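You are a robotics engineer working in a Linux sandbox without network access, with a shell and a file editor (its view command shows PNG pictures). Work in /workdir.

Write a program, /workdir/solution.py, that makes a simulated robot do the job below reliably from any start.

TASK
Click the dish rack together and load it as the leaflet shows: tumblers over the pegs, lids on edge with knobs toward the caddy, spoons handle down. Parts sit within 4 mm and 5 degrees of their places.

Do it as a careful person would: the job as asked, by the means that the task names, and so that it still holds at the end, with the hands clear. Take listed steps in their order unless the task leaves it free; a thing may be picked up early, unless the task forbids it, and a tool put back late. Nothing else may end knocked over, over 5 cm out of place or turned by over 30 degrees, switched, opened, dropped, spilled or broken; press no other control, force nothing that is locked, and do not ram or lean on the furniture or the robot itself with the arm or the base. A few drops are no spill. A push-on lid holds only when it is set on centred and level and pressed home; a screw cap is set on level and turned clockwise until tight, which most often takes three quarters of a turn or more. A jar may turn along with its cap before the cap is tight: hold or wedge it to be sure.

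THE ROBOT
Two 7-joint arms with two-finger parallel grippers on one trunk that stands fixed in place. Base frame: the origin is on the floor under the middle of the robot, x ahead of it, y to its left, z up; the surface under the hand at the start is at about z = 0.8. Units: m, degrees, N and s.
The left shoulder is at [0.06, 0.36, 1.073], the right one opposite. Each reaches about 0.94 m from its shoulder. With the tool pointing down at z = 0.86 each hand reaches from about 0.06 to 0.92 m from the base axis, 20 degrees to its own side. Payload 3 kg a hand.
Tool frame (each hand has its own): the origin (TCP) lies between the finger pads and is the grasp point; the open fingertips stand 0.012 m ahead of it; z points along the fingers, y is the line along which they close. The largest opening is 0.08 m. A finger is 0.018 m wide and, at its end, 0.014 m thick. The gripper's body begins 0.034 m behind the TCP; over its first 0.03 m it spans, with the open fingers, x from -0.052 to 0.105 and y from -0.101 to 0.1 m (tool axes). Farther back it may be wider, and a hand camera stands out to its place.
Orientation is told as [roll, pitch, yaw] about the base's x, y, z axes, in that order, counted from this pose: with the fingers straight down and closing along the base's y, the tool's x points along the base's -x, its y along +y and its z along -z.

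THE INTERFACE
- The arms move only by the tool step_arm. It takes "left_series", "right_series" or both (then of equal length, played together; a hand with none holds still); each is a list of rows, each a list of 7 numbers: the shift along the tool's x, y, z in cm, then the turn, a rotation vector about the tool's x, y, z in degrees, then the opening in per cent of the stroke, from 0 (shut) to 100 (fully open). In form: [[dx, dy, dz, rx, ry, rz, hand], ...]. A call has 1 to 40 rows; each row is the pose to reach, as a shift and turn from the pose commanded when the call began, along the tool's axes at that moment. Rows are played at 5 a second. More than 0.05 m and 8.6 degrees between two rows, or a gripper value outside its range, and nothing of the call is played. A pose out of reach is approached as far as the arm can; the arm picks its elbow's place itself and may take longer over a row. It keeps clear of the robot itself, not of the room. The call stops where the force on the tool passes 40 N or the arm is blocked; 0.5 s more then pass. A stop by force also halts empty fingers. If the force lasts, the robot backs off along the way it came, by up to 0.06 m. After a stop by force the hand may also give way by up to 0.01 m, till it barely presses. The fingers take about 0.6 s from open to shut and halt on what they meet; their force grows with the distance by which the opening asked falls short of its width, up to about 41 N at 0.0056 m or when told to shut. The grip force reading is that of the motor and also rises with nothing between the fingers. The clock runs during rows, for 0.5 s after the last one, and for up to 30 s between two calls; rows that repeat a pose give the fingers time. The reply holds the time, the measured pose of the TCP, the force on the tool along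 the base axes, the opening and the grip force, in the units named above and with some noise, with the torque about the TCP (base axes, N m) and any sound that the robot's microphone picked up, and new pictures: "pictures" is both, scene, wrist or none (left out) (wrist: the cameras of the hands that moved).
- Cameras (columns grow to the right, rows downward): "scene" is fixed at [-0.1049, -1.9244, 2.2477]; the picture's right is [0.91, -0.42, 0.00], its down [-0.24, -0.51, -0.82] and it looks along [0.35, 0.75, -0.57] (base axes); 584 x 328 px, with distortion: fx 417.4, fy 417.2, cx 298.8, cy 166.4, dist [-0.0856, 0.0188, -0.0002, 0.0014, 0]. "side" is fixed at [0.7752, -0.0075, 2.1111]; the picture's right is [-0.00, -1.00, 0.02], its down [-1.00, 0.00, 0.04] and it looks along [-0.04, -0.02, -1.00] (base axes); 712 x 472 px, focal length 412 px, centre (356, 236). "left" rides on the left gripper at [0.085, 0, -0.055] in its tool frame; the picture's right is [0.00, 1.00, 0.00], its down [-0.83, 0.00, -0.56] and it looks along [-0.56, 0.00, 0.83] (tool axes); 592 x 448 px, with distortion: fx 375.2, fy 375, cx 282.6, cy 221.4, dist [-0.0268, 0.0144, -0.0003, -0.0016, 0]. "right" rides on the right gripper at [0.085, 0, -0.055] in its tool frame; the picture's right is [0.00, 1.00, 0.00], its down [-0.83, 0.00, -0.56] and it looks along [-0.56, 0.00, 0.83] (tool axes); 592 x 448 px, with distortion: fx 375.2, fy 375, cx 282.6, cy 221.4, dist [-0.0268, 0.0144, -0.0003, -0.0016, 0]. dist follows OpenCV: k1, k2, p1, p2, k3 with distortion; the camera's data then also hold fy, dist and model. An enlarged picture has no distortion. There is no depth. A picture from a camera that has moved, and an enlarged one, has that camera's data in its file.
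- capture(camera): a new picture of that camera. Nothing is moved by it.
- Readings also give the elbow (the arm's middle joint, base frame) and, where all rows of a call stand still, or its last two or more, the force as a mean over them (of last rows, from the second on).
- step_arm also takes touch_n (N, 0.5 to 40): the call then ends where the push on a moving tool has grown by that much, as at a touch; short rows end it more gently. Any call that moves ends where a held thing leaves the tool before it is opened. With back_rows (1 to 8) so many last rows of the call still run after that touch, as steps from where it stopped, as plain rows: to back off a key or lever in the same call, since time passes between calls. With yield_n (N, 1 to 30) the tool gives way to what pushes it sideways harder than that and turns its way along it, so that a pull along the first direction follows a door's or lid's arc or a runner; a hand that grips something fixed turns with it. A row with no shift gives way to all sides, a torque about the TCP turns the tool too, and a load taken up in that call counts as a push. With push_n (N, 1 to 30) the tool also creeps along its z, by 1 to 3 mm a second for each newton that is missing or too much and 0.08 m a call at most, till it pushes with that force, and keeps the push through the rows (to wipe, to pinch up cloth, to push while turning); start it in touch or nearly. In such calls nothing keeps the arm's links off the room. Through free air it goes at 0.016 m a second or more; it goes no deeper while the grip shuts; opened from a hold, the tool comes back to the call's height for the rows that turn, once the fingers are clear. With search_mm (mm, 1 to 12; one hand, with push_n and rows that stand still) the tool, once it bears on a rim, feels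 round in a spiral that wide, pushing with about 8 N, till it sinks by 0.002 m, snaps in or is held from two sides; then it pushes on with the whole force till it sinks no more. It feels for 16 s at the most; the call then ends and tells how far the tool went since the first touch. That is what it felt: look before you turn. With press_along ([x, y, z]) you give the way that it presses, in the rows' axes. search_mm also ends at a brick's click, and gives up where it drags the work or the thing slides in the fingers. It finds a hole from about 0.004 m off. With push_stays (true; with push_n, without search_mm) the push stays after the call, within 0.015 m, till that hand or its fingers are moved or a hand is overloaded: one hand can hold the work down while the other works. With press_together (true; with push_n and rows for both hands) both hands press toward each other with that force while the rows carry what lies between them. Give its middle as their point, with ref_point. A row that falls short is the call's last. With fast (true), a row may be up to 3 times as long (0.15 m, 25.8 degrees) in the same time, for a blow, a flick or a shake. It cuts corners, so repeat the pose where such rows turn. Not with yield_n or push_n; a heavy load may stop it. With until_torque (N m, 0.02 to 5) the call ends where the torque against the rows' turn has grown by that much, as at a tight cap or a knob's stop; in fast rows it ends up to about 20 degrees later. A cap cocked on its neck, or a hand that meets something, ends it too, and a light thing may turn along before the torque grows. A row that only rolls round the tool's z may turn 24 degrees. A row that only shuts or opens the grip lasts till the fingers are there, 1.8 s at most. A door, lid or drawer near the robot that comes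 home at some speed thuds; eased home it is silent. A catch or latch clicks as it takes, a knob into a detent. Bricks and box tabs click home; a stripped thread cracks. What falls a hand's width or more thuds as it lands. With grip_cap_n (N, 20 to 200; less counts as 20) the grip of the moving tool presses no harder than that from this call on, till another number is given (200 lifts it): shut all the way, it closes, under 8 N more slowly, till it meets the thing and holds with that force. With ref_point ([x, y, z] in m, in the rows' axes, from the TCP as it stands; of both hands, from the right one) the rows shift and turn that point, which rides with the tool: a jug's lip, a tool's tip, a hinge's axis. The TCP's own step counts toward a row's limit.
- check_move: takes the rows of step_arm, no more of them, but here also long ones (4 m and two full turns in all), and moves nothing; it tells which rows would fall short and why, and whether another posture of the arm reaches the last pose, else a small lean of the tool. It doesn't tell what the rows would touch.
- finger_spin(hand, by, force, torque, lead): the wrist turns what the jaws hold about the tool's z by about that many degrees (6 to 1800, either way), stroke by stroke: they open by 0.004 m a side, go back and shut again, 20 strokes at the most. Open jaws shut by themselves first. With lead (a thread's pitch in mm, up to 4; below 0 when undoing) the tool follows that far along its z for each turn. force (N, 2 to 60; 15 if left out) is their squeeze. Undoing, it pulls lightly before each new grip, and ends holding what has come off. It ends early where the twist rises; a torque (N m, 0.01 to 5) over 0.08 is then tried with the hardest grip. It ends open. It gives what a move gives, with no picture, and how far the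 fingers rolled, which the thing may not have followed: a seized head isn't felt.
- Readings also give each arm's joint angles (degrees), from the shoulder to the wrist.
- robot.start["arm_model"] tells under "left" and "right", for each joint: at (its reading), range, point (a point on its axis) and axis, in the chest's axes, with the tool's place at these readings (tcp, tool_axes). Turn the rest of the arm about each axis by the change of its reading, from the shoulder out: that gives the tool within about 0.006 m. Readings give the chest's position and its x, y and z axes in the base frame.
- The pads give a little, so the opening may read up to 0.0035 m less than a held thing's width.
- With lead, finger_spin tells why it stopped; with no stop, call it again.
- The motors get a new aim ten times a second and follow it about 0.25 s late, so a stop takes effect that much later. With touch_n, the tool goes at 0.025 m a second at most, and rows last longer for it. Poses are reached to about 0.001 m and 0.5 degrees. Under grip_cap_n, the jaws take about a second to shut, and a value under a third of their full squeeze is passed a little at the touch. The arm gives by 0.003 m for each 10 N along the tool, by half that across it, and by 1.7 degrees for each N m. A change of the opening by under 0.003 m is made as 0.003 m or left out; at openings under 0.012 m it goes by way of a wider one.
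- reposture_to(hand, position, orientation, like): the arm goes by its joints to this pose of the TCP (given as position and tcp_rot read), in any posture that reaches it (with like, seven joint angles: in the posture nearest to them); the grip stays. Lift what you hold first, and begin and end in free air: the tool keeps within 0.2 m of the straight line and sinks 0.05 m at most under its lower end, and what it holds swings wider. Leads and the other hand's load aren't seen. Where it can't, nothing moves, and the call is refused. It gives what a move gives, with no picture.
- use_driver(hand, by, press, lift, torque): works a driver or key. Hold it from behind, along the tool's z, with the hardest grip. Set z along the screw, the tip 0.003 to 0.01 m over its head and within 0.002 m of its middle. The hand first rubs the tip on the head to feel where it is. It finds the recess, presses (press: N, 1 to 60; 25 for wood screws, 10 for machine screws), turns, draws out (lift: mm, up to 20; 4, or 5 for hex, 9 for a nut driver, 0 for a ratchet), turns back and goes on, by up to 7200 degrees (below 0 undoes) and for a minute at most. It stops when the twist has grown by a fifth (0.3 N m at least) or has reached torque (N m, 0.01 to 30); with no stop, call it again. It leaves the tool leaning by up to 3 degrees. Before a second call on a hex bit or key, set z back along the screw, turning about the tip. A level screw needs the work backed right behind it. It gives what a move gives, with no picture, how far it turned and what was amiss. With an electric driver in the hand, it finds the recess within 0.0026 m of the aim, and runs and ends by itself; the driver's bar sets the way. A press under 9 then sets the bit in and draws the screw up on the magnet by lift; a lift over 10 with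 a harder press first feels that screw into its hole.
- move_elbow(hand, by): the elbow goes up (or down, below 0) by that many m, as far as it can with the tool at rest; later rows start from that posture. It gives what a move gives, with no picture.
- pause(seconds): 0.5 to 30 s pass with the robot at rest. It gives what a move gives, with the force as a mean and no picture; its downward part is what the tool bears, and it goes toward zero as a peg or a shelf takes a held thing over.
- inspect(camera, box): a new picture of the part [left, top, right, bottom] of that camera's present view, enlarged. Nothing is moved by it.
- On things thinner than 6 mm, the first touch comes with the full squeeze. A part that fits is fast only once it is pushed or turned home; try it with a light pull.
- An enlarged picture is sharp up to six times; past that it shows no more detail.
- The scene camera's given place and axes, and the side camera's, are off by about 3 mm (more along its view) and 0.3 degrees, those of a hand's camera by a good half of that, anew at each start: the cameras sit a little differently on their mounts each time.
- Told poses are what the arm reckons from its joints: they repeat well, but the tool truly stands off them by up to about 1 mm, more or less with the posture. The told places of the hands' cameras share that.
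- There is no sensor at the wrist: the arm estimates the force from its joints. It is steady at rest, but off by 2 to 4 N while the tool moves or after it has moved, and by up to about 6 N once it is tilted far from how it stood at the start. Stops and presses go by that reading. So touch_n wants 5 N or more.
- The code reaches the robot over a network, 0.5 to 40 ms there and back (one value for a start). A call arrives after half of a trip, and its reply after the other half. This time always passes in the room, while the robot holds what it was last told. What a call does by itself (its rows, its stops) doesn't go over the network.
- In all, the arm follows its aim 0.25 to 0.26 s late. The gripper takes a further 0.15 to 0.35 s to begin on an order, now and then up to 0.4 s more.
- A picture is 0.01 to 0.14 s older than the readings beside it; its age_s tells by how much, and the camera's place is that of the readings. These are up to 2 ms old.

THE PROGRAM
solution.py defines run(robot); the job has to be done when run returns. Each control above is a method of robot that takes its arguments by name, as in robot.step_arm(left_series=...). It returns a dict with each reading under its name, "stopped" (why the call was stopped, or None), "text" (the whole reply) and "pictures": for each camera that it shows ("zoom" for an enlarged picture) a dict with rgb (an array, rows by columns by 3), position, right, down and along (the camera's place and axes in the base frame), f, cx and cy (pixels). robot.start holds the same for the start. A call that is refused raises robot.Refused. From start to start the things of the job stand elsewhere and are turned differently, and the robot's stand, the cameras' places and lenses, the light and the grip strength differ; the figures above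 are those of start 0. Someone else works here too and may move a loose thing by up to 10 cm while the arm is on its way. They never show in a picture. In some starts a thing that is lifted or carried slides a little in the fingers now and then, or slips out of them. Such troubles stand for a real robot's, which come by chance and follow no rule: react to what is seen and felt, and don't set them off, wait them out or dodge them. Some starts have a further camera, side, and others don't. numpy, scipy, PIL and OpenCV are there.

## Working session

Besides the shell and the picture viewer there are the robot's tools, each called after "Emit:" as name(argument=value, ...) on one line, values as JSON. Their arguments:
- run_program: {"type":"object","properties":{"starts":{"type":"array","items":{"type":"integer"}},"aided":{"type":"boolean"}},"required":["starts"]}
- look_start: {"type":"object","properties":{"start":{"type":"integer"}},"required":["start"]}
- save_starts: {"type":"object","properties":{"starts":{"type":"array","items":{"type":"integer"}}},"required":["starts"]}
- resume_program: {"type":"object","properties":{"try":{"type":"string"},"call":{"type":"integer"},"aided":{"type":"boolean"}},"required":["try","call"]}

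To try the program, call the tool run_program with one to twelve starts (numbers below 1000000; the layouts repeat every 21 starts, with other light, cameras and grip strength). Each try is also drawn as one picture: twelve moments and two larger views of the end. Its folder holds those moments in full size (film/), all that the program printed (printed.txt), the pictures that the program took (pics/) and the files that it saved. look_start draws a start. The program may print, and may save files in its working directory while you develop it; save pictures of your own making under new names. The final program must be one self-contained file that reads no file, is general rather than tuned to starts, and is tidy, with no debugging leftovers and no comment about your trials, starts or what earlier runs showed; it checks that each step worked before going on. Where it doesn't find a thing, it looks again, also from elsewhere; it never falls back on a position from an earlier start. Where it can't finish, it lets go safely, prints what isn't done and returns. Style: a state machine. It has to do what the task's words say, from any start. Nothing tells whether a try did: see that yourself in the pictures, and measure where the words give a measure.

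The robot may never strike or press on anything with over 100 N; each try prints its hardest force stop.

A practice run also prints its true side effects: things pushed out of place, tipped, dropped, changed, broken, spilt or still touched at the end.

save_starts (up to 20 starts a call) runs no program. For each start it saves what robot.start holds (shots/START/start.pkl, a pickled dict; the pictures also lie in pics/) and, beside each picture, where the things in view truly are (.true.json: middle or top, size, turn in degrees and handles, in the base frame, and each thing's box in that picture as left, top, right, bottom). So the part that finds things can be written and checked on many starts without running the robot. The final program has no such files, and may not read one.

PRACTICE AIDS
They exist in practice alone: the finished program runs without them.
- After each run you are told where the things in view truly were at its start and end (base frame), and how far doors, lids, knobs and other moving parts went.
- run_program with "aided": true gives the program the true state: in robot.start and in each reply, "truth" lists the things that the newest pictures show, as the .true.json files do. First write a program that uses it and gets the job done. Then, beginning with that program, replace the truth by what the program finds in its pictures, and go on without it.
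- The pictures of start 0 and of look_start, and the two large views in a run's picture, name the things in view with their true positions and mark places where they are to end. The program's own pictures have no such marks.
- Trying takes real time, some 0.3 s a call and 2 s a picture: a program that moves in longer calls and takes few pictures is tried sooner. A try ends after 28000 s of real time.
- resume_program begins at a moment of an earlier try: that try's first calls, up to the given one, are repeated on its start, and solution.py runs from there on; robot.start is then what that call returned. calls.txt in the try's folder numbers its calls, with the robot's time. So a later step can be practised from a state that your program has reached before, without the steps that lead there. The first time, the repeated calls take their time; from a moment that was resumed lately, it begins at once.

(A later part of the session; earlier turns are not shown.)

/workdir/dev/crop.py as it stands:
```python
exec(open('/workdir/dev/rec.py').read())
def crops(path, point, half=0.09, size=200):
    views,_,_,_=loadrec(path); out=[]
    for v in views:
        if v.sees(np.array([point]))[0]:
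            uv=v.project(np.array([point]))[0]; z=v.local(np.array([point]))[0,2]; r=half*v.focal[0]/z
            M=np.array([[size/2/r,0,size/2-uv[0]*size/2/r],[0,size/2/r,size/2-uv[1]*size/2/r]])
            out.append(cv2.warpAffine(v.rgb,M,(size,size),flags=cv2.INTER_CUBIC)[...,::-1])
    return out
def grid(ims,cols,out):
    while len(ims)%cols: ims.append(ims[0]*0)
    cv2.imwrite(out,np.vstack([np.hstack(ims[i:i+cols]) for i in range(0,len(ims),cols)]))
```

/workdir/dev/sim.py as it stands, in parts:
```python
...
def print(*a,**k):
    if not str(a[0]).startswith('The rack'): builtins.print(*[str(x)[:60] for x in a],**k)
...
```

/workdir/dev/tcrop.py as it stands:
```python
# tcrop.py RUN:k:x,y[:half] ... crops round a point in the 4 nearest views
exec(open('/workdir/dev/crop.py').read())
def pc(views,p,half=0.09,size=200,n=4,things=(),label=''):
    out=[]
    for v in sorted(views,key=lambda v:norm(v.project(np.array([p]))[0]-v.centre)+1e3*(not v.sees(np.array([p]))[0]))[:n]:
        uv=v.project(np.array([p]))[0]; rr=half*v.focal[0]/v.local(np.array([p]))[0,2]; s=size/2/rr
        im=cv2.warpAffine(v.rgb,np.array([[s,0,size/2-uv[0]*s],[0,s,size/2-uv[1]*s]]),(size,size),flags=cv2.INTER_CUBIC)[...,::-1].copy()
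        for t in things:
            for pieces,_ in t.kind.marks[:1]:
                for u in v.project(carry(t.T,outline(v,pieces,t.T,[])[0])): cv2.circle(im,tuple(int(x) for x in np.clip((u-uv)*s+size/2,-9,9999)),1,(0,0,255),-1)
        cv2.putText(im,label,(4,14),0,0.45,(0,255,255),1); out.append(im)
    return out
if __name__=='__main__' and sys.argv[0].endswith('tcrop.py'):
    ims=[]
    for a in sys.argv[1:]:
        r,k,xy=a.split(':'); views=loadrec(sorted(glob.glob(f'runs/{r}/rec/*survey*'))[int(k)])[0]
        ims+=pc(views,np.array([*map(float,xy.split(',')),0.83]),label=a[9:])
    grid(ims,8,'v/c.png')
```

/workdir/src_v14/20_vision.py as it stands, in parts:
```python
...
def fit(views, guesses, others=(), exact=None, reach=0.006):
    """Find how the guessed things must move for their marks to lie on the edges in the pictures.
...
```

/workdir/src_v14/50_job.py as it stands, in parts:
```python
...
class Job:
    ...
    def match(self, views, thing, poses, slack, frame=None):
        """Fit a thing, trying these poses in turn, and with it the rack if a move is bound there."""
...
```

```bash
cd /workdir && cat dev/wrap.py; ls runs | awk -F_ '{print $1}' | uniq -c | tail -30 | tr '\n' ' '; echo; grep -l "held" runs/*/printed.txt | wc -l
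```

```text
# ================= development wrapper (not part of the final program)
import os as _os, pickle as _pickle, time as _time, zlib as _zlib, traceback as _tb
RESUME = THINGS = EXP = None
_os.makedirs('rec', exist_ok=True)
_log = open('log.txt', 'w')
def LOG(*a): _log.write(' '.join(str(x) for x in a) + '\n'); _log.flush()
def R1(v, k=1000): return '[' + ' '.join('%.1f' % (x * k) for x in v) + ']'
KINDS = {k.name: k for k in list(globals().values()) if isinstance(k, Kind)}
KINDS['mat with the leaflet behind it'] = MAT
class Spy:
    def __init__(s, robot): s._r = robot; s.start = robot.start; s.Refused = robot.Refused; s.n = 0; s.truth = []; s.t = 0
    def __getattr__(s, name):
        def f(**kw):
            try: l = getattr(s._r, name)(**kw)
            except s.Refused as e:
                LOG('  REFUSED', name, str(e)[:300]); raise
            s.n += 1; s.t = l.get('time_s', s.t)
            if 'truth' in l and l.get('pictures'): s.truth = l['truth']
            h = kw.get('hand') or ('left' if 'left_series' in kw else 'right' if 'right_series' in kw else None)
            if h:
                extra = [x[:200] for x in l['text'].split('\n') if not x.startswith(('left_', 'right_', 'chest', 'time_s', 'pictures', 'left joints', 'right joints', 'stops so far', 'truth'))]
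                LOG(f"  #{s.n} t={l['time_s']} {h[0]} {name[:4]} p={l[h+'_position']} r={l[h+'_tcp_rot']} F={l[h+'_force']} w={l[h+'_grip_width']}", *extra)
                if any('heard' in x and 'snap' not in x for x in extra): print(f'  #{s.n}', *[x[:40] for x in extra])
            return l
        return f
_look = Arm.look
def look(self):
    v = _look(self); v.n = self.cell.robot.n; v.truth = self.cell.robot.truth; v.tool = self.T; return v
Arm.look = look
def pack(v):
    d = dict(v.__dict__); d['arm'] = v.arm.side; d['tone'] = v.arm.table_tone; d['mount'] = v.arm.mount
    d['robot_depth'] = _zlib.compress(v.robot_depth.astype(np.float16).tobytes()); d['rgb'] = cv2.imencode('.png', v.rgb)[1]; return d
_fit, _seen, TAG = fit, set(), ['']
def fit(views, guesses, others=(), exact=None, **kw):
    out = _fit(views, guesses, others, exact, **kw)
    if TAG[0] != 'survey':
        if views[0].n not in _seen:
            _seen.add(views[0].n)
            _pickle.dump(dict(views=[pack(v) for v in views], guesses=[([(t.kind.name, t.T) for t in g.things], g.slack, g.frame) for g in guesses],
                              others=[(t.kind.name, t.T) for t in others if all(t not in g.things for g in guesses)], exact=exact is not None),
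                         open(f'rec/{views[0].n:04d}_{TAG[0]}_{guesses[0].things[0].kind.name.split()[-1]}.pkl', 'wb'))
        txt = []
        for g, m in zip(guesses, out):
            d = untwist(inv(g.frame) @ m.move @ g.frame); txt.append(f'{g.things[0].kind.name} {R1(d[:3])} {R1(d[3:], 57.3)} s={m.support:.2f} n={int(100*m.weakest)}')
        LOG(f'    fit@{views[0].n}', TAG[0], ' | '.join(txt))
    return out
_Scan = Scan
class Scan(_Scan):
    def __init__(s, views, *a, **k):
        _pickle.dump(dict(views=[pack(v) for v in views], guesses=[], others=[(t.kind.name, t.T) for t in a[0]], exact=False), open(f'rec/{views[0].n:04d}_survey.pkl', 'wb'))
        _Scan.__init__(s, views, *a, **k)
class DevJob(Job):
    def note(s, *a): print(*a); LOG(*a)
    def save(s):
        c = s.cell
        _pickle.dump(dict(things=[(t.kind.name, t.T) for t in c.things], seats=[c.things.index(x.thing) if x.thing else None for x in s.seats],
                          arms=[(a.mount, a.table_tone, a.opening) for a in c.arms], start={k: v for k, v in s.start0.items() if k != 'pictures'}),
                     open(f'rec/state{c.robot.n:04d}.pkl', 'wb'))
for _name in [n for n, f in vars(Job).items() if callable(f) and n in 'survey choose approach grasp carry hand_over set_down align insert release check recover review finish'.split()]:
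    def _wrap(name):
        def state(s):
            TAG[0] = name; LOG('STATE', name, s.seat.name if s.seat else '')
            if name == 'choose': s.save()
            t = _time.time()
            seat = s.seat
            try: nxt = getattr(Job, name)(s)
            except Trouble as e: LOG('TROUBLE', e); print(f'#{s.cell.robot.n}', s.seat.name if s.seat else '', end=' '); raise
            if name == 'survey': s.note('survey', s.surveys, 'missing', [k.name for k in SEARCH_ORDER if sum(t.kind is k for t in s.cell.things) < sum(x.kind is k for x in s.seats)]); LOG(*[f'{t.kind.name}{R1(t.middle)}{heading(t.T):.0f}' for t in s.cell.things])
            if name in ('choose', 'review') and s.move and nxt == s.approach:
                m = s.move; s.head = f"#{s.cell.robot.n} {s.seat.name}{' HAND' if m.onward else ' PARK' if s.parks else ''} {m.arm.side[0]}{[g is m.grip for g in [*m.thing.kind.grips, *m.thing.kind.spares]].index(True)}/{m.cost:.0f}{' scoop%.0f' % apart(m.take.grip.T, m.grip.T)[1] if m.take.heave.any() else ''}"; (s.note if m.thing.fallen else LOG)(s.head, R1(m.thing.middle), R1(m.end[:3, 3]))
            if name == 'check':
                th = s.move.thing
                if seat.carrier and not s.parks:
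                    d = carry(inv(seat.carrier.thing.T), th.middle) - carry(seat.offset, th.kind.solid.middle)
                    (LOG if seat.thing else s.note)(s.head, R1(d), '%.1f' % seat.miss(th)[1], '' if seat.thing else 'REJECTED')
                else: LOG(s.head, R1(th.middle[:2]), '%.0f' % heading(th.T))
            if name == 'insert' and nxt == s.align: s.note(f'#{s.cell.robot.n} jam', seat.name)
            return nxt
        state.__name__ = name
        return state
    setattr(DevJob, _name, _wrap(_name))
def run(robot):
    spy = Spy(robot); t0 = _time.time(); cv2.setNumThreads(1)
    try:
        import ctypes
            for name in ('openblas_set_num_threads', 'openblas_set_num_threads64_', 'scipy_openblas_set_num_threads', 'scipy_openblas_set_num_threads64_'):
                if hasattr(ctypes.CDLL(lib), name): getattr(ctypes.CDLL(lib), name)(1); LOG('one thread', lib, _os.environ.get('OMP_NUM_THREADS'))
    except Exception as e: LOG('threads', e)
    if RESUME:
        d = _pickle.load(open(RESUME, 'rb')); spy.start = d['start']; spy.n = int(RESUME[-8:-4])
    job = DevJob(spy); job.start0 = spy.start
    if RESUME:
        c = job.cell; c.reading = robot.start; c.things = [Thing(KINDS[k], T) for k, T in d['things']]
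        for x, k in zip(job.seats, d['seats']): x.thing = None if k is None else c.things[k]
        if not job.find(STAND): c.things.append(Thing(STAND, job.find(MAT)[0].T @ pose(0.29, 0.34)))
        for a, v in zip(c.arms, d['arms']): a.mount, a.table_tone, a.opening = v
        job.surveys = 1; first = job.survey
        def once(): del job.survey; return job.choose
        job.survey = once
    if THINGS:
        rack = [(x, x.thing) for x in job.seats if x.thing]; hold = job.find(HOLDER)
        c.things = [Thing(KINDS[k], T) for k, T in _pickle.load(open(THINGS, 'rb'))]
        for x, old in rack: x.thing = min(job.find(old.kind), key=lambda t: norm(t.middle - old.middle))
    (EXP or DevJob.run)(job)
    print('calls', spy.n, 'sim', spy.t, 'real %.0f' % (_time.time() - t0))
      6 036       2 037      12 038       8 039      12 040      12 041      12 042      12 043       6 044      12 045       1 046      12 047       1 048       1 049       1 050       1 051       1 052      12 053      10 054       1 055       1 056       1 057       1 058       1 059      12 060       4 061       4 062       4 063       4 064      12 065 
10
```

```bash
cd /workdir && cat src/15_parts.py
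```

```text
# ---------------------------------------------------------------- the parts

@dataclass(frozen=True)
class Stuff:
    """A material: its ranges of the three tones, and the mix of red, green and blue that falls across its edge."""
    ranges: tuple
    edge: tuple = None

    def likeness(self, tones):
        low, high = np.array(self.ranges, np.float32).T
        return np.clip(0.5 + np.minimum(tones - low, high - tones) / (0.35, 0.14, 0.14), 0, 1).min(-1)


PALE = Stuff(((-0.2, 9), (0.18, 0.75), (-9, 0.3)), (0, 0, 1))
BLACK = Stuff(((-9, -0.65), (0.1, 0.8), (-9, 0.3)), (-0.33, -0.33, -0.33))
STEEL = Stuff(((-0.55, 9), (0.15, 0.75), (-9, 0.3)))
RED = Stuff(((-9, 9), (-9, 0), (0.55, 9)), (1, -1, 0))
BLUE = Stuff(((-9, 9), (0.75, 9), (-9, 0)), (-1, 0, 1))
MIRROR = Stuff(())


@dataclass
class Grip:
    """A tool pose in the thing's frame, the width it closes on, the opening to come with, and a handicap.

    An edge that lies too low to be taken squarely is taken by one of the grip's scoops: the jaws shut on it aslant,
    and as the hand goes on by the scoop's heave, the thing swings up about its far side into the square grip.
    """
    T: np.ndarray
    width: float
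    opening: float
    cost: float = 0.0
    scoops: list = ()
    heave: tuple = (0.0, 0.0, 0.0)


@dataclass(eq=False)
class Rest:
    """A way to lie on the table: the pose over a point of it and the turns to look for.

    A fall may have marks and a proof of its own; if it has no turns, it is looked for in any pose.
    """
    T: np.ndarray
    yaws: tuple = ()
    marks: list = ()
    proof: float = 0.65


@dataclass(eq=False)
class Kind:
    """A type of thing.

    Marks are its visible pieces by stuff, and the screen is what of itself may hide them. It is first looked for in
    its rests and, once dropped, as it looks in its falls. Its grips bring it to its seat; spare grips only serve to
    pass it to the other hand. Unless steady, it stands only in a holder. Turned about its z by any of twins it is the
    same. Proof is the share of its contour that the pictures must bear out. It sinks into its seat by depth; the empty
    hand waits hover away from it. If it has a core, only that tells two of them apart, as the rest may nest. Its
    comb, if any, is rows of points that lie by turns in a mouth and on a rib.
    """
    name: str
    solid: Solid
    marks: list = ()
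    rests: list = ()
    grips: list = ()
    twins: tuple = (0, 180)
    proof: float = 0.5
    depth: float = 0.0
    hover: float = 0.1
    screen: Solid = None
    falls: list = (Rest(pose()),)
    spares: list = ()
    steady: bool = True
    core: Solid = None
    comb: np.ndarray = None

    @property
    def lift(self):
        return max(self.depth + 0.035, 0.05)

    def distinct(self, poses):
        """The poses but those in which it lies much as in an earlier one."""
        kept, corners = [], self.solid.skin[::5]
        for T in poses:
            if not kept or norm(carry(self.alike(kept), corners) - carry(T, corners), axis=2).max(1).min() > 0.02:
                kept.append(T)
        return kept

    def alike(self, places):
        """The poses, for each of these, in which it fills the same room."""
        return (np.array(places)[:, None] @ np.array([pose(rz=turn) for turn in self.twins])).reshape(-1, 4, 4)


@dataclass(eq=False)
class Thing:
    kind: Kind
    T: np.ndarray

    @property
    def middle(self):
        return carry(self.T, self.kind.solid.middle)

    @property
    def foot(self):
        return np.r_[self.middle[:2], carry(self.T, self.kind.solid.corners)[:, 2].min()]

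    @property
    def fallen(self):
        """Whether it lies otherwise than in one of its rests on the table."""
        upright = any(angle(self.T[2, :3], rest.T[2, :3]) < 8 for rest in self.kind.rests)
        return not upright or self.foot[2] > TABLE + 0.011

    @property
    def screens(self):
        return [Thing(Kind("screen", self.kind.screen), self.T)] if self.kind.screen else []

    def hides(self, eye, points):
        T = inv(self.T)
        return self.kind.solid.hides(carry(T, eye), carry(T, points))

    def touches(self, other, within):
        return other.kind.solid.distance(carry(inv(other.T) @ self.T, self.kind.solid.skin), within).min() < within

    def doubles(self, other):
        """Whether it would stand inside the other, or fill much the same room as another of its kind."""
        solid, T = other.kind.solid, inv(other.T) @ self.T
        if other.kind is not self.kind:
            return solid.distance(carry(T, [self.kind.solid.middle]), 0.01)[0] < -0.004
        solid = self.kind.core or solid
        boxed = np.abs(carry(T, solid.skin) - solid.middle) < (solid.high - solid.low) / 2 + 0.004
        return boxed.all(1).mean() > 0.2


def pinches(point, azimuth, tilts, width, opening, cost=0.0, rise=0.0):
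    """Grips at a point in mm that close across the azimuth and lean along it, with the camera on either side."""
    return [Grip(raised(tool(np.array(point) / 1000, azimuth, tilt, flipped), rise * abs(math.sin(math.radians(tilt)))),
                 width / 1000, opening / 1000, cost + (tilt / 50) ** 2) for tilt in tilts for flipped in (False, True)]


def edge_grips(pieces, edges, across, thickness, bite, cost=2.0):
    """Grips over a thin edge, for pairs of a point on it and the way in; the fingers reach past it by bite (mm)."""
    grips, width = [], thickness / 1000
    for (point, inward), side in itertools.product(edges, (-1, 1)):
        T = pose(*np.divide(point, 1000))
        T[:3, 2], T[:3, 0] = unit(inward), unit(np.cross(across, inward)) * side
        T[:3, 1] = np.cross(T[:3, 2], T[:3, 0])
        square, corners = T @ pose(z=bite / 1000 - FINGERTIP), carry(inv(T), np.vstack(pieces))
        grips.append(Grip(square, width, width + 0.016, cost, []))
        for skew in (-65, -55, -42, -25, 25, 42, 55, 65):
            low, turn = np.sign(skew) * side, pose(rx=-skew * side)
            gape = bite / 1000 * math.tan(math.radians(abs(skew))) + width / math.cos(math.radians(skew))
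            catch = T @ pose(y=low * width / 2) @ turn @ pose(0, -low * gape / 2, bite / 1000 - FINGERTIP)
            pivot = T @ pose(*corners[np.argmax(low * corners @ turn[1, :3])])
            heave = (pivot @ turn @ inv(pivot) @ square - catch)[:3, 3]
            if gape < 0.071:
                grips[-1].scoops.append(Grip(catch, gape, gape + 0.009, cost + (skew / 30) ** 2, (), heave))
    return grips


def handle_grips(side, width, holds, opening=30):
    """Grips across a spoon's handle from one of its sides, for triples of stand-off, height (mm) and tilt."""
    return [Grip(pose(rz=side) @ pose(0, y / 1000, z / 1000, rx=90 - tilt) @ pose(rz=turn), width / 1000,
                 opening / 1000, (92 - z) / 50 + (30 - opening) / 4) for turn in (-90, 90) for y, z, tilt in holds]


def tray(x, y, floor, top, side, end):
    """A floor and four walls, of which side and end are the thicknesses."""
    walls = ([(sorted((s * x, s * (x - side))), y) for s in (-1, 1)]
             + [(x, sorted((s * y, s * (y - end)))) for s in (-1, 1)])
    return [block(x, y, floor)] + [block(*wall, (floor[0], top), min(side, end) / 4) for wall in walls]


def rounded(x, y, radius, profile):
    """A box with rounded corners from (inset, height) pairs in mm."""
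    return np.vstack([lathe([(radius - inset, z) for inset, z in profile], sx * (x - radius), sy * (y - radius), 16)
                      for sx in (-1, 1) for sy in (-1, 1)])


def lid(name, radius):
    def shape(sides):
        dome = [(radius - 2, 0), (radius, 2), (radius, 3.8), (0.85 * radius, 6), (0.7 * radius, 8),
                (0.4 * radius, 11.6), (10, 13.5)]
        return [lathe(profile, sides=sides) for profile in (dome, [(10.7, 13.5), (8.6, 17.4)], [(8.6, 17.4), (8.6, 22)],
                                                            [(8.6, 21), (13.1, 24.7), (13.1, 36.2), (10, 38)])]

    grips = [Grip(tool((-0.004, 0, 0.029), 0, tilt), 0.026, 0.046, ((tilt - 34) / 10) ** 2)
             for tilt in (26, 30, 33, 35)]
    return Kind(name, Solid(shape(16)), [(shape(48), STEEL), (shape(32)[1:], BLACK)], [Rest(pose(), (0,))], grips,
                ROUND, proof=0.65, depth=0.036, screen=Solid([lathe([(radius - 4, 1), (radius - 4, 2.5)])]),
                falls=[Rest(pose(), (), [(shape(48), STEEL), (shape(32)[1:], Stuff((), BLACK.edge))])],
                spares=edge_grips(shape(16), [((radius, 0, 2.5), (-1, 0, 0.06))], (0.06, 0, 1), 5, 14))


ROUND = tuple(range(0, 360, 15))
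HALF_TURN, FULL_TURN = tuple(range(0, 180, 3)), tuple(range(0, 360, 4))
SQUARE = (0.005, 5.0, 8.0)
PEGS = [(x, y) for x in (48, -48) for y in (100, 0, -100)]
PEG = [(19.2, 14), (12.3, 53.6), (8.3, 58.8)]
PANEL_EDGE = [(80, -18), (80, 0), (100, 0), (100, 12), (96, 18), (88, 31), (85, 39), (84, 46), (84, 64), (85, 71),
              (88, 79), (96, 92), (100, 98), (100, 110), (60, 110), (60, 121), (57, 124)]
PANEL_HOLDS = [((x, 0, z), (dx, 0, dz)) for x, z, dx, dz in (
    (45, 124, 0, -1), (45, 124, -1, -2), (45, 124, 1, -2), (0, -18, 0, 1), (60, -18, 0, 1),
    (60, -18, -1, 2), (60, -18, 1, 2), (84, 55, -1, 0), (85, 60, -2, -1), (85, 50, -2, 1), (96, 108, -1, -1),
    (98, 102, -2, -1), (88, 110, -1, -3), (96, 2, -1, 1), (98, 8, -2, 1))]
CADDY_HOLDS = [((x, 0, z), (dx, 0, dz)) for x, z, dx, dz in (
    (0, 0, 0, 1), (60, 0, 0, 1), (60, 85, 0, -1), (102.5, 42, -1, 0), (96, 78, -1, -1), (96, 7, -1, 1))]
LID_SLOTS = (146, 76, 6, -64)
HOOP = [(24, 19), (27.5, 60.5), (29.5, 64.4), (33.3, 67.1), (43.5, 67.1), (47.4, 64.2), (48.9, 60.6), (54.1, 19)]
HOOPS = [rod for y in LID_SLOTS for side in (-1, 1) for foot, flare in ((8.2, 0), (-6, -7.5))
         for rod in wire([(side * x, y + foot + flare * (z - 19) / 48, z) for x, z in HOOP], 2.4)]
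CUP = [(28.8, 0), (22, 78), (20, 80)]
CUP_MOUTH, CUP_FOOT = [(28.8, 0), (28.7, 1)], [(22.2, 76.5), (22.1, 77.7), (19.5, 80)]
CRATE = block(102.5, 18.5, (0, 85))
BOWL = carry(pose(0, 0.001, 0.1355, rx=90), lathe([(22.5, -0.5), (22.5, 1), (12, 5)]) * (15.5 / 22.5, 1, 1))
WEDGE = np.array([(x, y, z) for x, z in ((-8, 0), (117, 310), (217, 0)) for y in (-500, 8)]) / 1000
SWINGS = (-30, -15, 0, 15, 30)

BASE = Kind("base", Solid(tray(110, 180, (0, 14), 30, 5, 21) + [lathe(PEG, x, y, 8) for x, y in PEGS], 0.025),
            [([lathe(PEG, x, y, 16) for x, y in PEGS], PALE),
             ([rounded(110, 180, 12, [(2, 7.5), (0, 9.5), (0, 28.3), (2, 30.3)])], BLACK)],
            [Rest(pose(), HALF_TURN)],
            [grip for y, tilts, cost in ((0, SWINGS, 0), (0, (-42, 42), 3), (35, (30, 42), 5), (-35, (-30, -42), 5))
             for grip in pinches((107.5, -y, 28), 90, tilts, 5, 24, cost, rise=0.009)], proof=0.65)
PANEL = Kind("panel", Solid(slabs(PANEL_EDGE, 5), 0.02), [(slabs(PANEL_EDGE, 4.5), PALE)],
             [Rest(pose(z=0.024), HALF_TURN)], pinches((0, 0, 114), 0, SWINGS, 10, 34)
             + edge_grips(slabs(PANEL_EDGE, 5), [((0, 0, 124), (0, 0, -1))], (0, 1, 0), 10, 16),
             depth=0.018, falls=[Rest(pose(0, 0.053, 0.005, rx=90))],
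             spares=[grip for bite, cost in ((16, 2), (10, 8))
                     for grip in edge_grips(slabs(PANEL_EDGE, 5), PANEL_HOLDS, (0, 1, 0), 10, bite, cost)],
             steady=False)
HOLDER = Kind("panel holder", Solid([block(90, 55, (0, 21))]))
BASKET = Kind("basket", Solid(tray(110, 180, (0, 19), 75, 7, 6) + [block(105, (-135, -131), (19, 69))]
                              + [block(sorted((s * 22, s * 56)), (y - 16, y + 11), (19, 70))
                                 for s in (-1, 1) for y in LID_SLOTS], 0.025),
              [(HOOPS, PALE),
               ([rounded(109.7, 179.7, 10, [(2, z), (0, z + 2), (0, z + 6), (2, z + 8)]) for z in (14, 67)]
                + [rounded(108, 178, 10, [(0, 16), (0, 70)]), block(67, (162, 177), (0, 14)),
                   block(67, (-177, -162), (0, 14))], BLACK)],
              [Rest(pose(), HALF_TURN), Rest(pose(rz=180), HALF_TURN)],
              [grip for x in (-107, 107) for y in (0, -35, 35)
               for grip in pinches((x, y, 60), 90, SWINGS, 5, 30, cost=abs(y) / 10, rise=0.008)], (0,),
              proof=0.72, depth=0.016, screen=Solid(tray(103, 173, (0, 1), 72, 1, 1)[1:]))
TUMBLER = Kind("tumbler", Solid(hollow(CUP, 2.5)), [([lathe(CUP)], MIRROR), ([lathe(CUP_FOOT)], STEEL)],
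               [Rest(pose(), (0,))],
               pinches((0, 0, 67), 0, (0, 12, 24, 36), 46, 74) + pinches((0, 0, 64), 0, (50, 64), 47, 74, cost=2),
               ROUND, depth=0.045, screen=Solid([lathe([(27, 1), (20.5, 76)], sides=12)]),
               falls=[Rest(pose(-0.04, 0, 0.0287, ry=95), (),
                           [([lathe(CUP)], STEEL), ([lathe(CUP_MOUTH)], MIRROR), ([lathe(CUP_FOOT)], MIRROR)], 0.42),
                      Rest(pose(z=0.014), (0,), proof=0.55)],
               spares=[replace(grip, cost=2) for z, tilts in ((28, (65, 90, 115)), (14, (140, 160, 180)))
                       for grip in pinches((0, 0, z), 0, tilts, 57.6 - 0.175 * z, 74)]
               + edge_grips([lathe(CUP)], [((27.5, 0, 0), (-0.087, 0, 1))], (1, 0, 0.087), 2.5, 16, cost=10))
LARGE_LID, SMALL_LID = lid("large lid", 75), lid("small lid", 60)
CADDY = Kind("caddy", Solid([block(102.5, sorted((s * 13, s * 18.5)), (0, 85)) for s in (-1, 1)]
                            + [block((max(x - 7, -102.5), min(x + 7, 102.5)), 13, (0, 85))
                               for x in range(-100, 101, 40)], 0.015),
             [([CRATE], PALE)], [Rest(pose(), HALF_TURN)],
             pinches((20, 0, 82), 90, (-12, 0, 12), 14, 22) + pinches((60, 0, 82), 90, (-12, 0, 12), 14, 22, cost=0.3)
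             + pinches((0, 0, 74), 0, SWINGS, 37, 62) + pinches((-60, 0, 76), 0, (30, 45), 37, 56, cost=3),
             proof=0.8, depth=0.056, screen=Solid([block(102, 18, (0.5, 84.5))]),
             falls=[Rest(pose(0, 0.042, 0.0185, rx=90))],
             comb=np.array([[(x, y, 85) for x in range(-80, 81, 20)] for y in (0, -8, 8)]) / 1000,
             spares=edge_grips([CRATE], [((x, 15.75, 85), (0, 0, -1)) for x in range(-80, 81, 40)], (0, 1, 0), 5.5, 13)
             + edge_grips([CRATE], CADDY_HOLDS, (0, 1, 0), 37, 18))
SPOON = Kind("spoon", Solid([block(6.5, 5, (0, 92)), block(3, 2, (92, 113)), block(15.5, 4, (113, 158), 3)], 0.01),
             [([block(6.4, 4.7, (0, 92), 1.9)], RED), ([BOWL], STEEL)], [Rest(pose(0, 0.079, 0.005, rx=90), FULL_TURN)],
             handle_grips(0, 12, ((9, 92, 0), (9, 50, 0), (12, 50, 30), (12, 25, 30), (12, 70, -30)))
             + handle_grips(0, 12, ((9, 94, 0), (9, 95, -6)), opening=18),
             (0,), depth=0.08, hover=0.055, falls=[Rest(pose(0, 0.079, 0.005, rx=90), proof=0.55)],
             spares=[grip for side, width in ((90, 9), (180, 12), (270, 9))
                     for grip in handle_grips(side, width, ((9, 20, 0), (11, 30, 30), (11, 15, 30), (12, 25, 50)))],
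             core=Solid([block(5, 3, (0, 92))], 0.004))
MAT = Kind("mat", Solid([block(260, 190, (0, 4))], 0.05))
STAND = Kind("leaflet on its stand", Solid([WEDGE], 0.05), [([WEDGE], STEEL)])
UNSEEN = Kind("unseen things", Solid([block((380, 1200), (-900, 640), (0, 160)),
                                      block((950, 1200), (-900, -100), (0, 320))], 0.3))


@dataclass(eq=False)
class Seat:
    """A place in the leaflet: a pose on the thing in another seat.

    Counted from it, entries are the poses that the hand may aim for and leans those that a thing may settle in.
    Play is by how much a thing may miss it and still count as in it; a panel is in once it has clicked.
    """
    name: str
    kind: Kind
    carrier: "Seat" = None
    offset: np.ndarray = None
    entries: list = ()
    play: tuple = (0.0035, 4.0, 4.0)
    leans: tuple = (pose(),)
    thing: Thing = None
    attempts: int = 0
    touch_ups: int = 0
    clicked: bool = False

    @property
    def T(self):
        return self.carrier.thing.T @ self.offset

    @property
    def roomy(self):
        return len(self.leans) > 1

    @property
    def askew(self):
        """Whether a thing stands in it, but not squarely."""
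        return bool(self.roomy and self.thing) and np.greater(self.miss(self.thing), SQUARE).any()

    def miss(self, thing):
        """How far the thing's middle is from its place, by how much it leans, and by how much it is turned in all."""
        tilt = angle(thing.T[:3, 2], self.T[:3, 2])
        return (norm(thing.middle - carry(self.T, self.kind.solid.middle)), tilt,
                tilt if self.kind.twins is ROUND else apart(thing.T, self.T)[1])

    def handicap(self, T):
        """A thing that may go in under any turn is best set as the leaflet draws it."""
        return apart(T, self.T)[1] / 3 if len(self.entries) > 1 else 0.0

    def takes(self, thing):
        return self.clicked if self.kind is PANEL else np.less(self.miss(thing), self.play).all()


def lid_seat(number, basket):
    """A lid stands on two rails. It is set down with its foot well forward, so that it settles nearly upright."""
    kind, height = (LARGE_LID, 0.0985) if number < 3 else (SMALL_LID, 0.0813)
    foot = height - 0.031
    entry = pose(0, -foot - 0.001, 0.003, rx=-2) @ pose(y=foot)
    leans = [pose(0, -foot, ahead, rx=turn) @ pose(y=foot) for ahead, turn in ((0, 3), (-0.005, 10), (0.001, -7))]
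    leans += [pose(side, 0.006) @ leans[0] for side in (-0.038, 0.038)]
    return Seat(f"lid {number}", kind, basket, pose(0, LID_SLOTS[number - 1] / 1000, height, rx=90), [entry],
                (0.014, 15, 15), leans)


def spoon_seat(number, caddy):
    """A spoon stands loosely in its compartment: it may lean any way, and its bowl may face sideways."""
    leans = [pose(rx=rx, ry=ry) @ pose(rz=turn) for turn in (0, 90)
             for rx, ry in ((0, 0), (6, 0), (-6, 0), (0, 5), (0, -5), (7, 6), (7, -6), (-7, 6), (-7, -6))]
    entries = [pose(z=z, rz=turn) for z, turns in ((0.001, (0, -2, -4)), (0.003, (-10, -20)), (0.014, (-21, -34)))
               for turn in turns]
    return Seat(f"spoon {number}", SPOON, caddy, pose(0.12 - 0.04 * number, 0, 0.005, rz=180), entries,
                (0.018, 20, 180), leans)


def leaflet():
    """The seats in the order in which they are filled. The caddy's bay is at the basket's -y end."""
    home = [pose(z=-0.003)]
    base = Seat("base", BASE)
    basket = Seat("basket", BASKET, base, pose(z=0.142), home)
    caddy = Seat("caddy", CADDY, basket, pose(0, -0.155, 0.019), home)
    return [base,
            *(Seat(f"end panel {n}", PANEL, base, pose(0, y, 0.032), home) for n, y in enumerate((0.168, -0.168), 1)),
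            *(Seat(f"tumbler {n}", TUMBLER, base, pose(x / 1000, y / 1000, 0.014), home)
              for n, (x, y) in enumerate(PEGS, 1)),
            basket, *(lid_seat(n, basket) for n in range(1, 5)),
            caddy, *(spoon_seat(n, caddy) for n in range(1, 6))]
```

```bash
cd /workdir && ls runs/*/log.txt | awk -F/ '{print $2}' | awk -F_ '{print $1}' | uniq -c | tail -25 | tr '\n' ' '; echo; ls -d runs/*/rec | wc -l; cat > dev/t440.py <<'E'
import re,glob,collections,numpy as np
best=collections.defaultdict(dict)
for f in sorted(glob.glob('/workdir/runs/*/log.txt')):
    run=f.split('/')[-2]
    if int(run[:3])<36: continue
    for l in open(f):
        m=re.match(r'\s+fit@(\d+) (align|set_down|hand_over) ([a-z ]+) \[([^\]]*)\] \[([^\]]*)\] s=([\d.]+)',l)
        if m:
            key=(run,int(m[1]),m[2]); k=m[3]; s=float(m[6])
            if s>best[k].get(key,(-1,))[0]: best[k][key]=(s,m[4],m[5])
for k,d in best.items():
    for st in ('align','set_down','hand_over'):
        s=np.array([v[0] for key,v in d.items() if key[2]==st])
        if len(s): print(k,st,len(s),np.round(np.percentile(s,[0,1,2,5,10,25,50,90]),2))
for k,d in best.items():
    for key,v in d.items():
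        if v[0]<0.5 and key[2]=='align': print(k,key,v)
E
python3 dev/t440.py | head -120
```

```text
      1 030      12 031      12 032       1 033       1 034       8 035       6 036       2 037      12 038       8 039      12 040      12 042       6 044       1 046      12 053      10 054       1 055       1 056       1 057       1 058       1 059       4 061       4 062       4 063       4 064 
158
base set_down 96 [0.41 0.86 0.89 0.89 0.91 0.93 0.94 0.96]
panel align 377 [0.19 0.7  0.73 0.75 0.77 0.8  0.85 0.95]
panel set_down 9 [0.22 0.23 0.23 0.26 0.29 0.38 0.83 0.93]
panel hand_over 22 [0.09 0.12 0.15 0.27 0.78 0.83 0.87 0.93]
tumbler align 494 [0.33 0.51 0.54 0.6  0.63 0.68 0.74 0.89]
tumbler set_down 8 [0.35 0.37 0.38 0.44 0.52 0.64 0.74 0.86]
tumbler hand_over 36 [0.35 0.43 0.51 0.6  0.66 0.74 0.77 0.84]
basket align 153 [0.34 0.58 0.63 0.7  0.71 0.73 0.77 0.81]
basket set_down 36 [0.64 0.64 0.65 0.67 0.68 0.74 0.78 0.92]
basket hand_over 25 [0.67 0.68 0.69 0.71 0.73 0.79 0.82 0.85]
large lid align 221 [0.56 0.62 0.64 0.66 0.68 0.71 0.73 0.78]
large lid set_down 1 [0.88 0.88 0.88 0.88 0.88 0.88 0.88 0.88]
small lid align 507 [0.3  0.52 0.54 0.55 0.58 0.61 0.66 0.73]
small lid set_down 3 [0.26 0.27 0.27 0.29 0.33 0.43 0.6  0.63]
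small lid hand_over 207 [0.63 0.64 0.64 0.67 0.69 0.72 0.76 0.83]
caddy align 110 [0.67 0.67 0.7  0.75 0.77 0.79 0.82 0.93]
caddy set_down 30 [0.41 0.5  0.59 0.73 0.75 0.86 0.92 1.  ]
caddy hand_over 21 [0.4  0.42 0.44 0.49 0.5  0.6  0.87 0.99]
spoon align 661 [0.28 0.7  0.77 0.89 0.9  0.92 0.93 0.96]
spoon set_down 14 [0.26 0.33 0.4  0.62 0.85 0.95 0.96 0.98]
spoon hand_over 3 [0.7  0.7  0.7  0.71 0.72 0.75 0.8  0.84]
panel ('036_start3', 114, 'align') (0.19, '-1.7 2.5 4.1', '-0.0 0.4 0.8')
tumbler ('038_start10', 344, 'align') (0.33, '7.2 1.1 1.5', '-0.1 -8.8 -0.1')
tumbler ('040_start213', 124, 'align') (0.48, '0.1 -0.0 -0.0', '-0.0 -0.2 -0.1')
tumbler ('040_start213', 225, 'align') (0.41, '0.7 0.2 1.3', '-0.3 -1.3 -0.0')
tumbler ('042_start16', 234, 'align') (0.46, '0.6 0.3 -0.7', '0.3 -0.6 -0.1')
basket ('039_start13', 125, 'align') (0.34, '0.1 0.2 -0.6', '0.3 -0.6 -0.2')
small lid ('039_start16', 491, 'align') (0.3, '-0.3 -0.6 0.5', '0.1 -1.2 0.0')
spoon ('040_start215', 464, 'align') (0.28, '2.2 -0.2 1.0', '0.3 1.5 -0.1')
```

```bash
cd /workdir && cat dev/t400.py; cat dev/frompics.py; ls runs/040_start213/rec | head -30; cat dev/regress.py | head -40
```

```text
import glob, pickle, types, sys, time
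exec(''.join(open(p).read() for p in sorted(glob.glob('/workdir/src/*.py'))))
KINDS={k.name:k for k in list(globals().values()) if isinstance(k,Kind)}
def load(path):
    d=pickle.load(open(path,'rb'))
    job=Job(types.SimpleNamespace(start=d['start'],Refused=KeyError)); c=job.cell
    c.things=[Thing(KINDS[k],T) for k,T in d['things']]
    for x,k in zip(job.seats,d['seats']): x.thing=None if k is None else c.things[k]
    return job
if __name__=='__main__':
    job=load('runs/044_start7/rec/state0130.pkl'); c=job.cell
    seat=job.seats[9]; th=job.find(BASKET)[0]
    t=time.time(); m=by_way_of_hand(c,th,[seat.T@e for e in seat.entries]); print(time.time()-t)
    if m:
        print(m.cost,m.end[:3,3], m.grip.T[:3,3], m.onward.grip.T[:3,3])
        g,o=m.arm,m.onward.arm
        c.reading=dict(c.reading); c.reading[g.side+'_joint angles']=m.leave.q_loaded; c.reading[g.side+'_grip_width']=0.005
        th.T=m.end
        for q in (m.onward.take.q_empty,m.onward.take.q_loaded):
            ce,r=o.body(q)
            print('gap',o.gaps(q), 'things',c.gaps(ce,r), 'other', (cdist(ce[0],g.body(g.q)[0][0])-r[:,None]-g.body(g.q)[1]).min())
# views from the pictures of a run without records
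exec(open('/workdir/dev/tcrop.py').read().split("if __name__")[0])
import json, types
def picviews(run, arms, names):
    out=[]
    for n in names:
        p=json.load(open(f'runs/{run}/pics/{n}.json')); p['rgb']=cv2.imread(f'runs/{run}/pics/{n}.png')[...,::-1]
        cam=np.eye(4); cam[:3,:3]=np.column_stack([p[k] for k in ('right','down','along')]); cam[:3,3]=p['position']
        c,r=hand_balls(cam@inv(CAMERA),0.08); k=2*len(FINGER)
        out.append(View(p,arms[n.split('_')[1]],(c[:k],r[:k])))
    return out
class FakeArm:
    def __init__(s,side): s.side=side; s.mount=np.eye(4); s.table_tone=np.zeros(3,np.float32)
def runpics(run): return sorted((os.path.basename(p)[:-4] for p in glob.glob(f'runs/{run}/pics/*.png') if 'scene' not in p and 'side' not in p),key=lambda n:int(n.split('_')[0]))
def calibrated(run):
    arms={s:FakeArm(s) for s in ('left','right')}
    first=[n for n in runpics(run) if int(n.split('_')[0])>0][:12]
    v=picviews(run,arms,first); balance(v,list(arms.values())); calibrate(v,list(arms.values())); return arms
0005_survey.pkl
0033_approach_base.pkl
0035_approach_base.pkl
0041_set_down_base.pkl
0047_check_base.pkl
0050_approach_panel.pkl
0052_approach_panel.pkl
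0060_align_panel.pkl
0063_align_panel.pkl
0078_check_panel.pkl
0082_approach_panel.pkl
0084_approach_panel.pkl
0092_align_panel.pkl
0095_align_panel.pkl
0109_check_panel.pkl
0113_approach_tumbler.pkl
0115_approach_tumbler.pkl
0124_align_tumbler.pkl
0127_align_tumbler.pkl
0134_check_tumbler.pkl
0139_approach_tumbler.pkl
0141_approach_tumbler.pkl
0149_align_tumbler.pkl
0152_align_tumbler.pkl
0159_check_tumbler.pkl
0164_approach_tumbler.pkl
0166_approach_tumbler.pkl
0174_align_tumbler.pkl
0177_align_tumbler.pkl
0184_check_tumbler.pkl
# regress.py part/of [cases]: redo the surveys that followed a trouble
exec(open('/workdir/dev/tcrop.py').read().split("if __name__")[0])
import re, types
def cases():
    out=[]
    for d in sorted(glob.glob('runs/0[345]*')):
        r=os.path.basename(d)
        if int(r[:3])<31 or not os.path.exists(d+'/log.txt'): continue
        log=open(d+'/log.txt').read(); paths=sorted(glob.glob(d+'/rec/*survey*')); last=None
        for k,p in enumerate(paths):
            n=int(p[-15:-11]); j=log.find(f'  #{n-1} ')
            if j<0 or 'STATE recover' not in log[:j]: continue
            i=log.rindex('STATE recover',0,j); msg=log[:i].splitlines()[-1]
            if i!=last and ('left the hand' in msg or 'TROUBLE' not in msg or 'missed' in msg or "isn't seen" in msg): out.append(f'{r}:{k}')
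            last=i
    return out
def redo(r,k):
    path=sorted(glob.glob(f'runs/{r}/rec/*survey*'))[int(k)]; n=int(path[-15:-11]); views,_,known,_=loadrec(path); t=time.time()
    d=pickle.load(open([p for p in sorted(glob.glob(f'runs/{r}/rec/state*')) if int(p[-8:-4])<=n][-1],'rb'))
    log=open(f'runs/{r}/log.txt').read(); j=log.index(f'  #{n-1} '); i=log.rindex('STATE recover',0,j); name=log[i+14:log.index('\n',i)]
    spot=np.array(eval(re.findall(r'p=(\[.*?\])',log[:i])[-1])[:2])
    job=Job.__new__(Job); job.seats=leaflet(); job.cell=types.SimpleNamespace(things=[Thing(KINDS[k_],T) for k_,T in d['things']],arms=[])
    for x,k_ in zip(job.seats,d['seats']): x.thing=None if k_ is None else job.cell.things[k_]
    if not job.find(STAND): job.cell.things.append(Thing(STAND, job.find(MAT)[0].T @ pose(0.29, 0.34)))
    at=[s.name for s in job.seats].index(name); Job.seat=property(lambda s: next((x for x in s.seats[at:] if not x.thing),None))
    old=[(x.kind,x.middle) for x in job.cell.things]; seat=job.seat
    job.tour=lambda: views; job.surveys=1; job.in_doubt=True; job.last_seen=spot; notes=[]
    if seat.carrier:
        ms=[fit(views,[Guess([Thing(seat.kind,seat.T@l)],ASLANT_SLACK)],job.rack,reach=0.01)[0].support for l in seat.leans]; notes.append('seat=%.2f'%max(ms))
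    calls=[]; _refit=Scan.refit; _ff=Scan.find_fallen
    def refit(s,*a): calls.append(_refit(s,*a)); return calls[-1]
    def ff(s,kind,*a):
        n=len(calls); ok=_ff(s,kind,*a)
        if len(calls)>n: notes.append('<'+(' '.join('%.2f/%d%s'%(c[0],c[1],'*'*(c[2] is s.known[-1])) for c in [max(calls[-8:-2],key=lambda c:c[0]),*calls[-2:]]) if ok else '%.2f'%max(c[0] for c in calls[n:]))+'>')
        return ok
    Scan.refit,Scan.find_fallen=refit,ff
    try: job.survey()
    finally: Scan.refit,Scan.find_fallen=_refit,_ff
    new=[x for x in job.cell.things if not any(kd is x.kind and norm(m-x.middle)<0.005 for kd,m in old)]
    truth=[np.array(o['middle']) for v in views for o in getattr(v,'truth',[]) if 'middle' in o]
```

```bash
cd /workdir && cat dev/tcrop.py | head -40; grep -n "slid" -i runs/*/printed.txt | head -20
```

```text
# tcrop.py RUN:k:x,y[:half] ... crops round a point in the 4 nearest views
exec(open('/workdir/dev/crop.py').read())
def pc(views,p,half=0.09,size=200,n=4,things=(),label=''):
    out=[]
    for v in sorted(views,key=lambda v:norm(v.project(np.array([p]))[0]-v.centre)+1e3*(not v.sees(np.array([p]))[0]))[:n]:
        uv=v.project(np.array([p]))[0]; rr=half*v.focal[0]/v.local(np.array([p]))[0,2]; s=size/2/rr
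        im=cv2.warpAffine(v.rgb,np.array([[s,0,size/2-uv[0]*s],[0,s,size/2-uv[1]*s]]),(size,size),flags=cv2.INTER_CUBIC)[...,::-1].copy()
        for t in things:
            for pieces,_ in t.kind.marks[:1]:
                for u in v.project(carry(t.T,outline(v,pieces,t.T,[])[0])): cv2.circle(im,tuple(int(x) for x in np.clip((u-uv)*s+size/2,-9,9999)),1,(0,0,255),-1)
        cv2.putText(im,label,(4,14),0,0.45,(0,255,255),1); out.append(im)
    return out
if __name__=='__main__' and sys.argv[0].endswith('tcrop.py'):
    ims=[]
    for a in sys.argv[1:]:
        r,k,xy=a.split(':'); views=loadrec(sorted(glob.glob(f'runs/{r}/rec/*survey*'))[int(k)])[0]
        ims+=pc(views,np.array([*map(float,xy.split(',')),0.83]),label=a[9:])
    grid(ims,8,'v/c.png')
runs/030_start5/printed.txt:4:#483 lid 4 align: the small lid has slid too far in the fingers
runs/031_start31/printed.txt:6:#477 lid 4 align: the small lid has slid too far in the fingers
runs/031_start8/printed.txt:5:#445 lid 4 align: the small lid has slid too far in the fingers
runs/038_start4/printed.txt:7:#224 tumbler 2 align: the tumbler has slid too far in the fingers
runs/040_start217/printed.txt:7:#329 tumbler 6 align: the tumbler has slid too far in the fingers
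runs/040_start217/printed.txt:9:#397 tumbler 6 align: the tumbler has slid too far in the fingers
runs/042_start12/printed.txt:8:#389 lid 1 align: the large lid has slid too far in the fingers
runs/042_start16/printed.txt:8:#238 tumbler 1 align: the tumbler has slid too far in the fingers
```

```bash
cd /workdir && cat dev/crop.py | head -30; grep -n "def loadrec" -A14 dev/*.py | head -30
```

```text
exec(open('/workdir/dev/rec.py').read())
def crops(path, point, half=0.09, size=200):
    views,_,_,_=loadrec(path); out=[]
    for v in views:
        if v.sees(np.array([point]))[0]:
            uv=v.project(np.array([point]))[0]; z=v.local(np.array([point]))[0,2]; r=half*v.focal[0]/z
            M=np.array([[size/2/r,0,size/2-uv[0]*size/2/r],[0,size/2/r,size/2-uv[1]*size/2/r]])
            out.append(cv2.warpAffine(v.rgb,M,(size,size),flags=cv2.INTER_CUBIC)[...,::-1])
    return out
def grid(ims,cols,out):
    while len(ims)%cols: ims.append(ims[0]*0)
    cv2.imwrite(out,np.vstack([np.hstack(ims[i:i+cols]) for i in range(0,len(ims),cols)]))
dev/rec.py:6:def loadrec(path):
dev/rec.py-7-    d=pickle.load(open(path,'rb')); arms={}; views=[]
dev/rec.py-8-    for p in d['views']:
dev/rec.py-9-        v=View.__new__(View); v.__dict__.update(p)
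dev/rec.py-10-        a=arms.setdefault(p['arm'],A()); a.side=p['arm']; a.mount=p['mount']; a.table_tone=p['tone']; v.arm=a
dev/rec.py-11-        v.rgb=cv2.imdecode(p['rgb'],1); v.robot_depth=np.frombuffer(zlib.decompress(p['robot_depth']),np.float16).reshape(v.height,v.width).astype(np.float32); views.append(v)
dev/rec.py-12-    guesses=[Guess([Thing(KINDS[k],T) for k,T in th],sl,fr) for th,sl,fr in d['guesses']]
dev/rec.py-13-    return views,guesses,[Thing(KINDS[k],T) for k,T in d['others']],views[0] if d['exact'] else None
dev/rec.py-14-def R1(v,k=1000): return '['+' '.join('%.1f'%(x*k) for x in v)+']'
dev/rec.py-15-def show(paths,out='v/rec.png',cols=2,scale=0.6,refit=True):
dev/rec.py-16-    ims=[]
dev/rec.py-17-    for path in paths:
dev/rec.py-18-        views,gs,others,exact=loadrec(path); ms=fit(views,gs,others,exact)
dev/rec.py-19-        ths=[Thing(t.kind,(m.move if refit else np.eye(4))@t.T) for g,m in zip(gs,ms) for t in g.things]
dev/rec.py-20-        for v in views:
```

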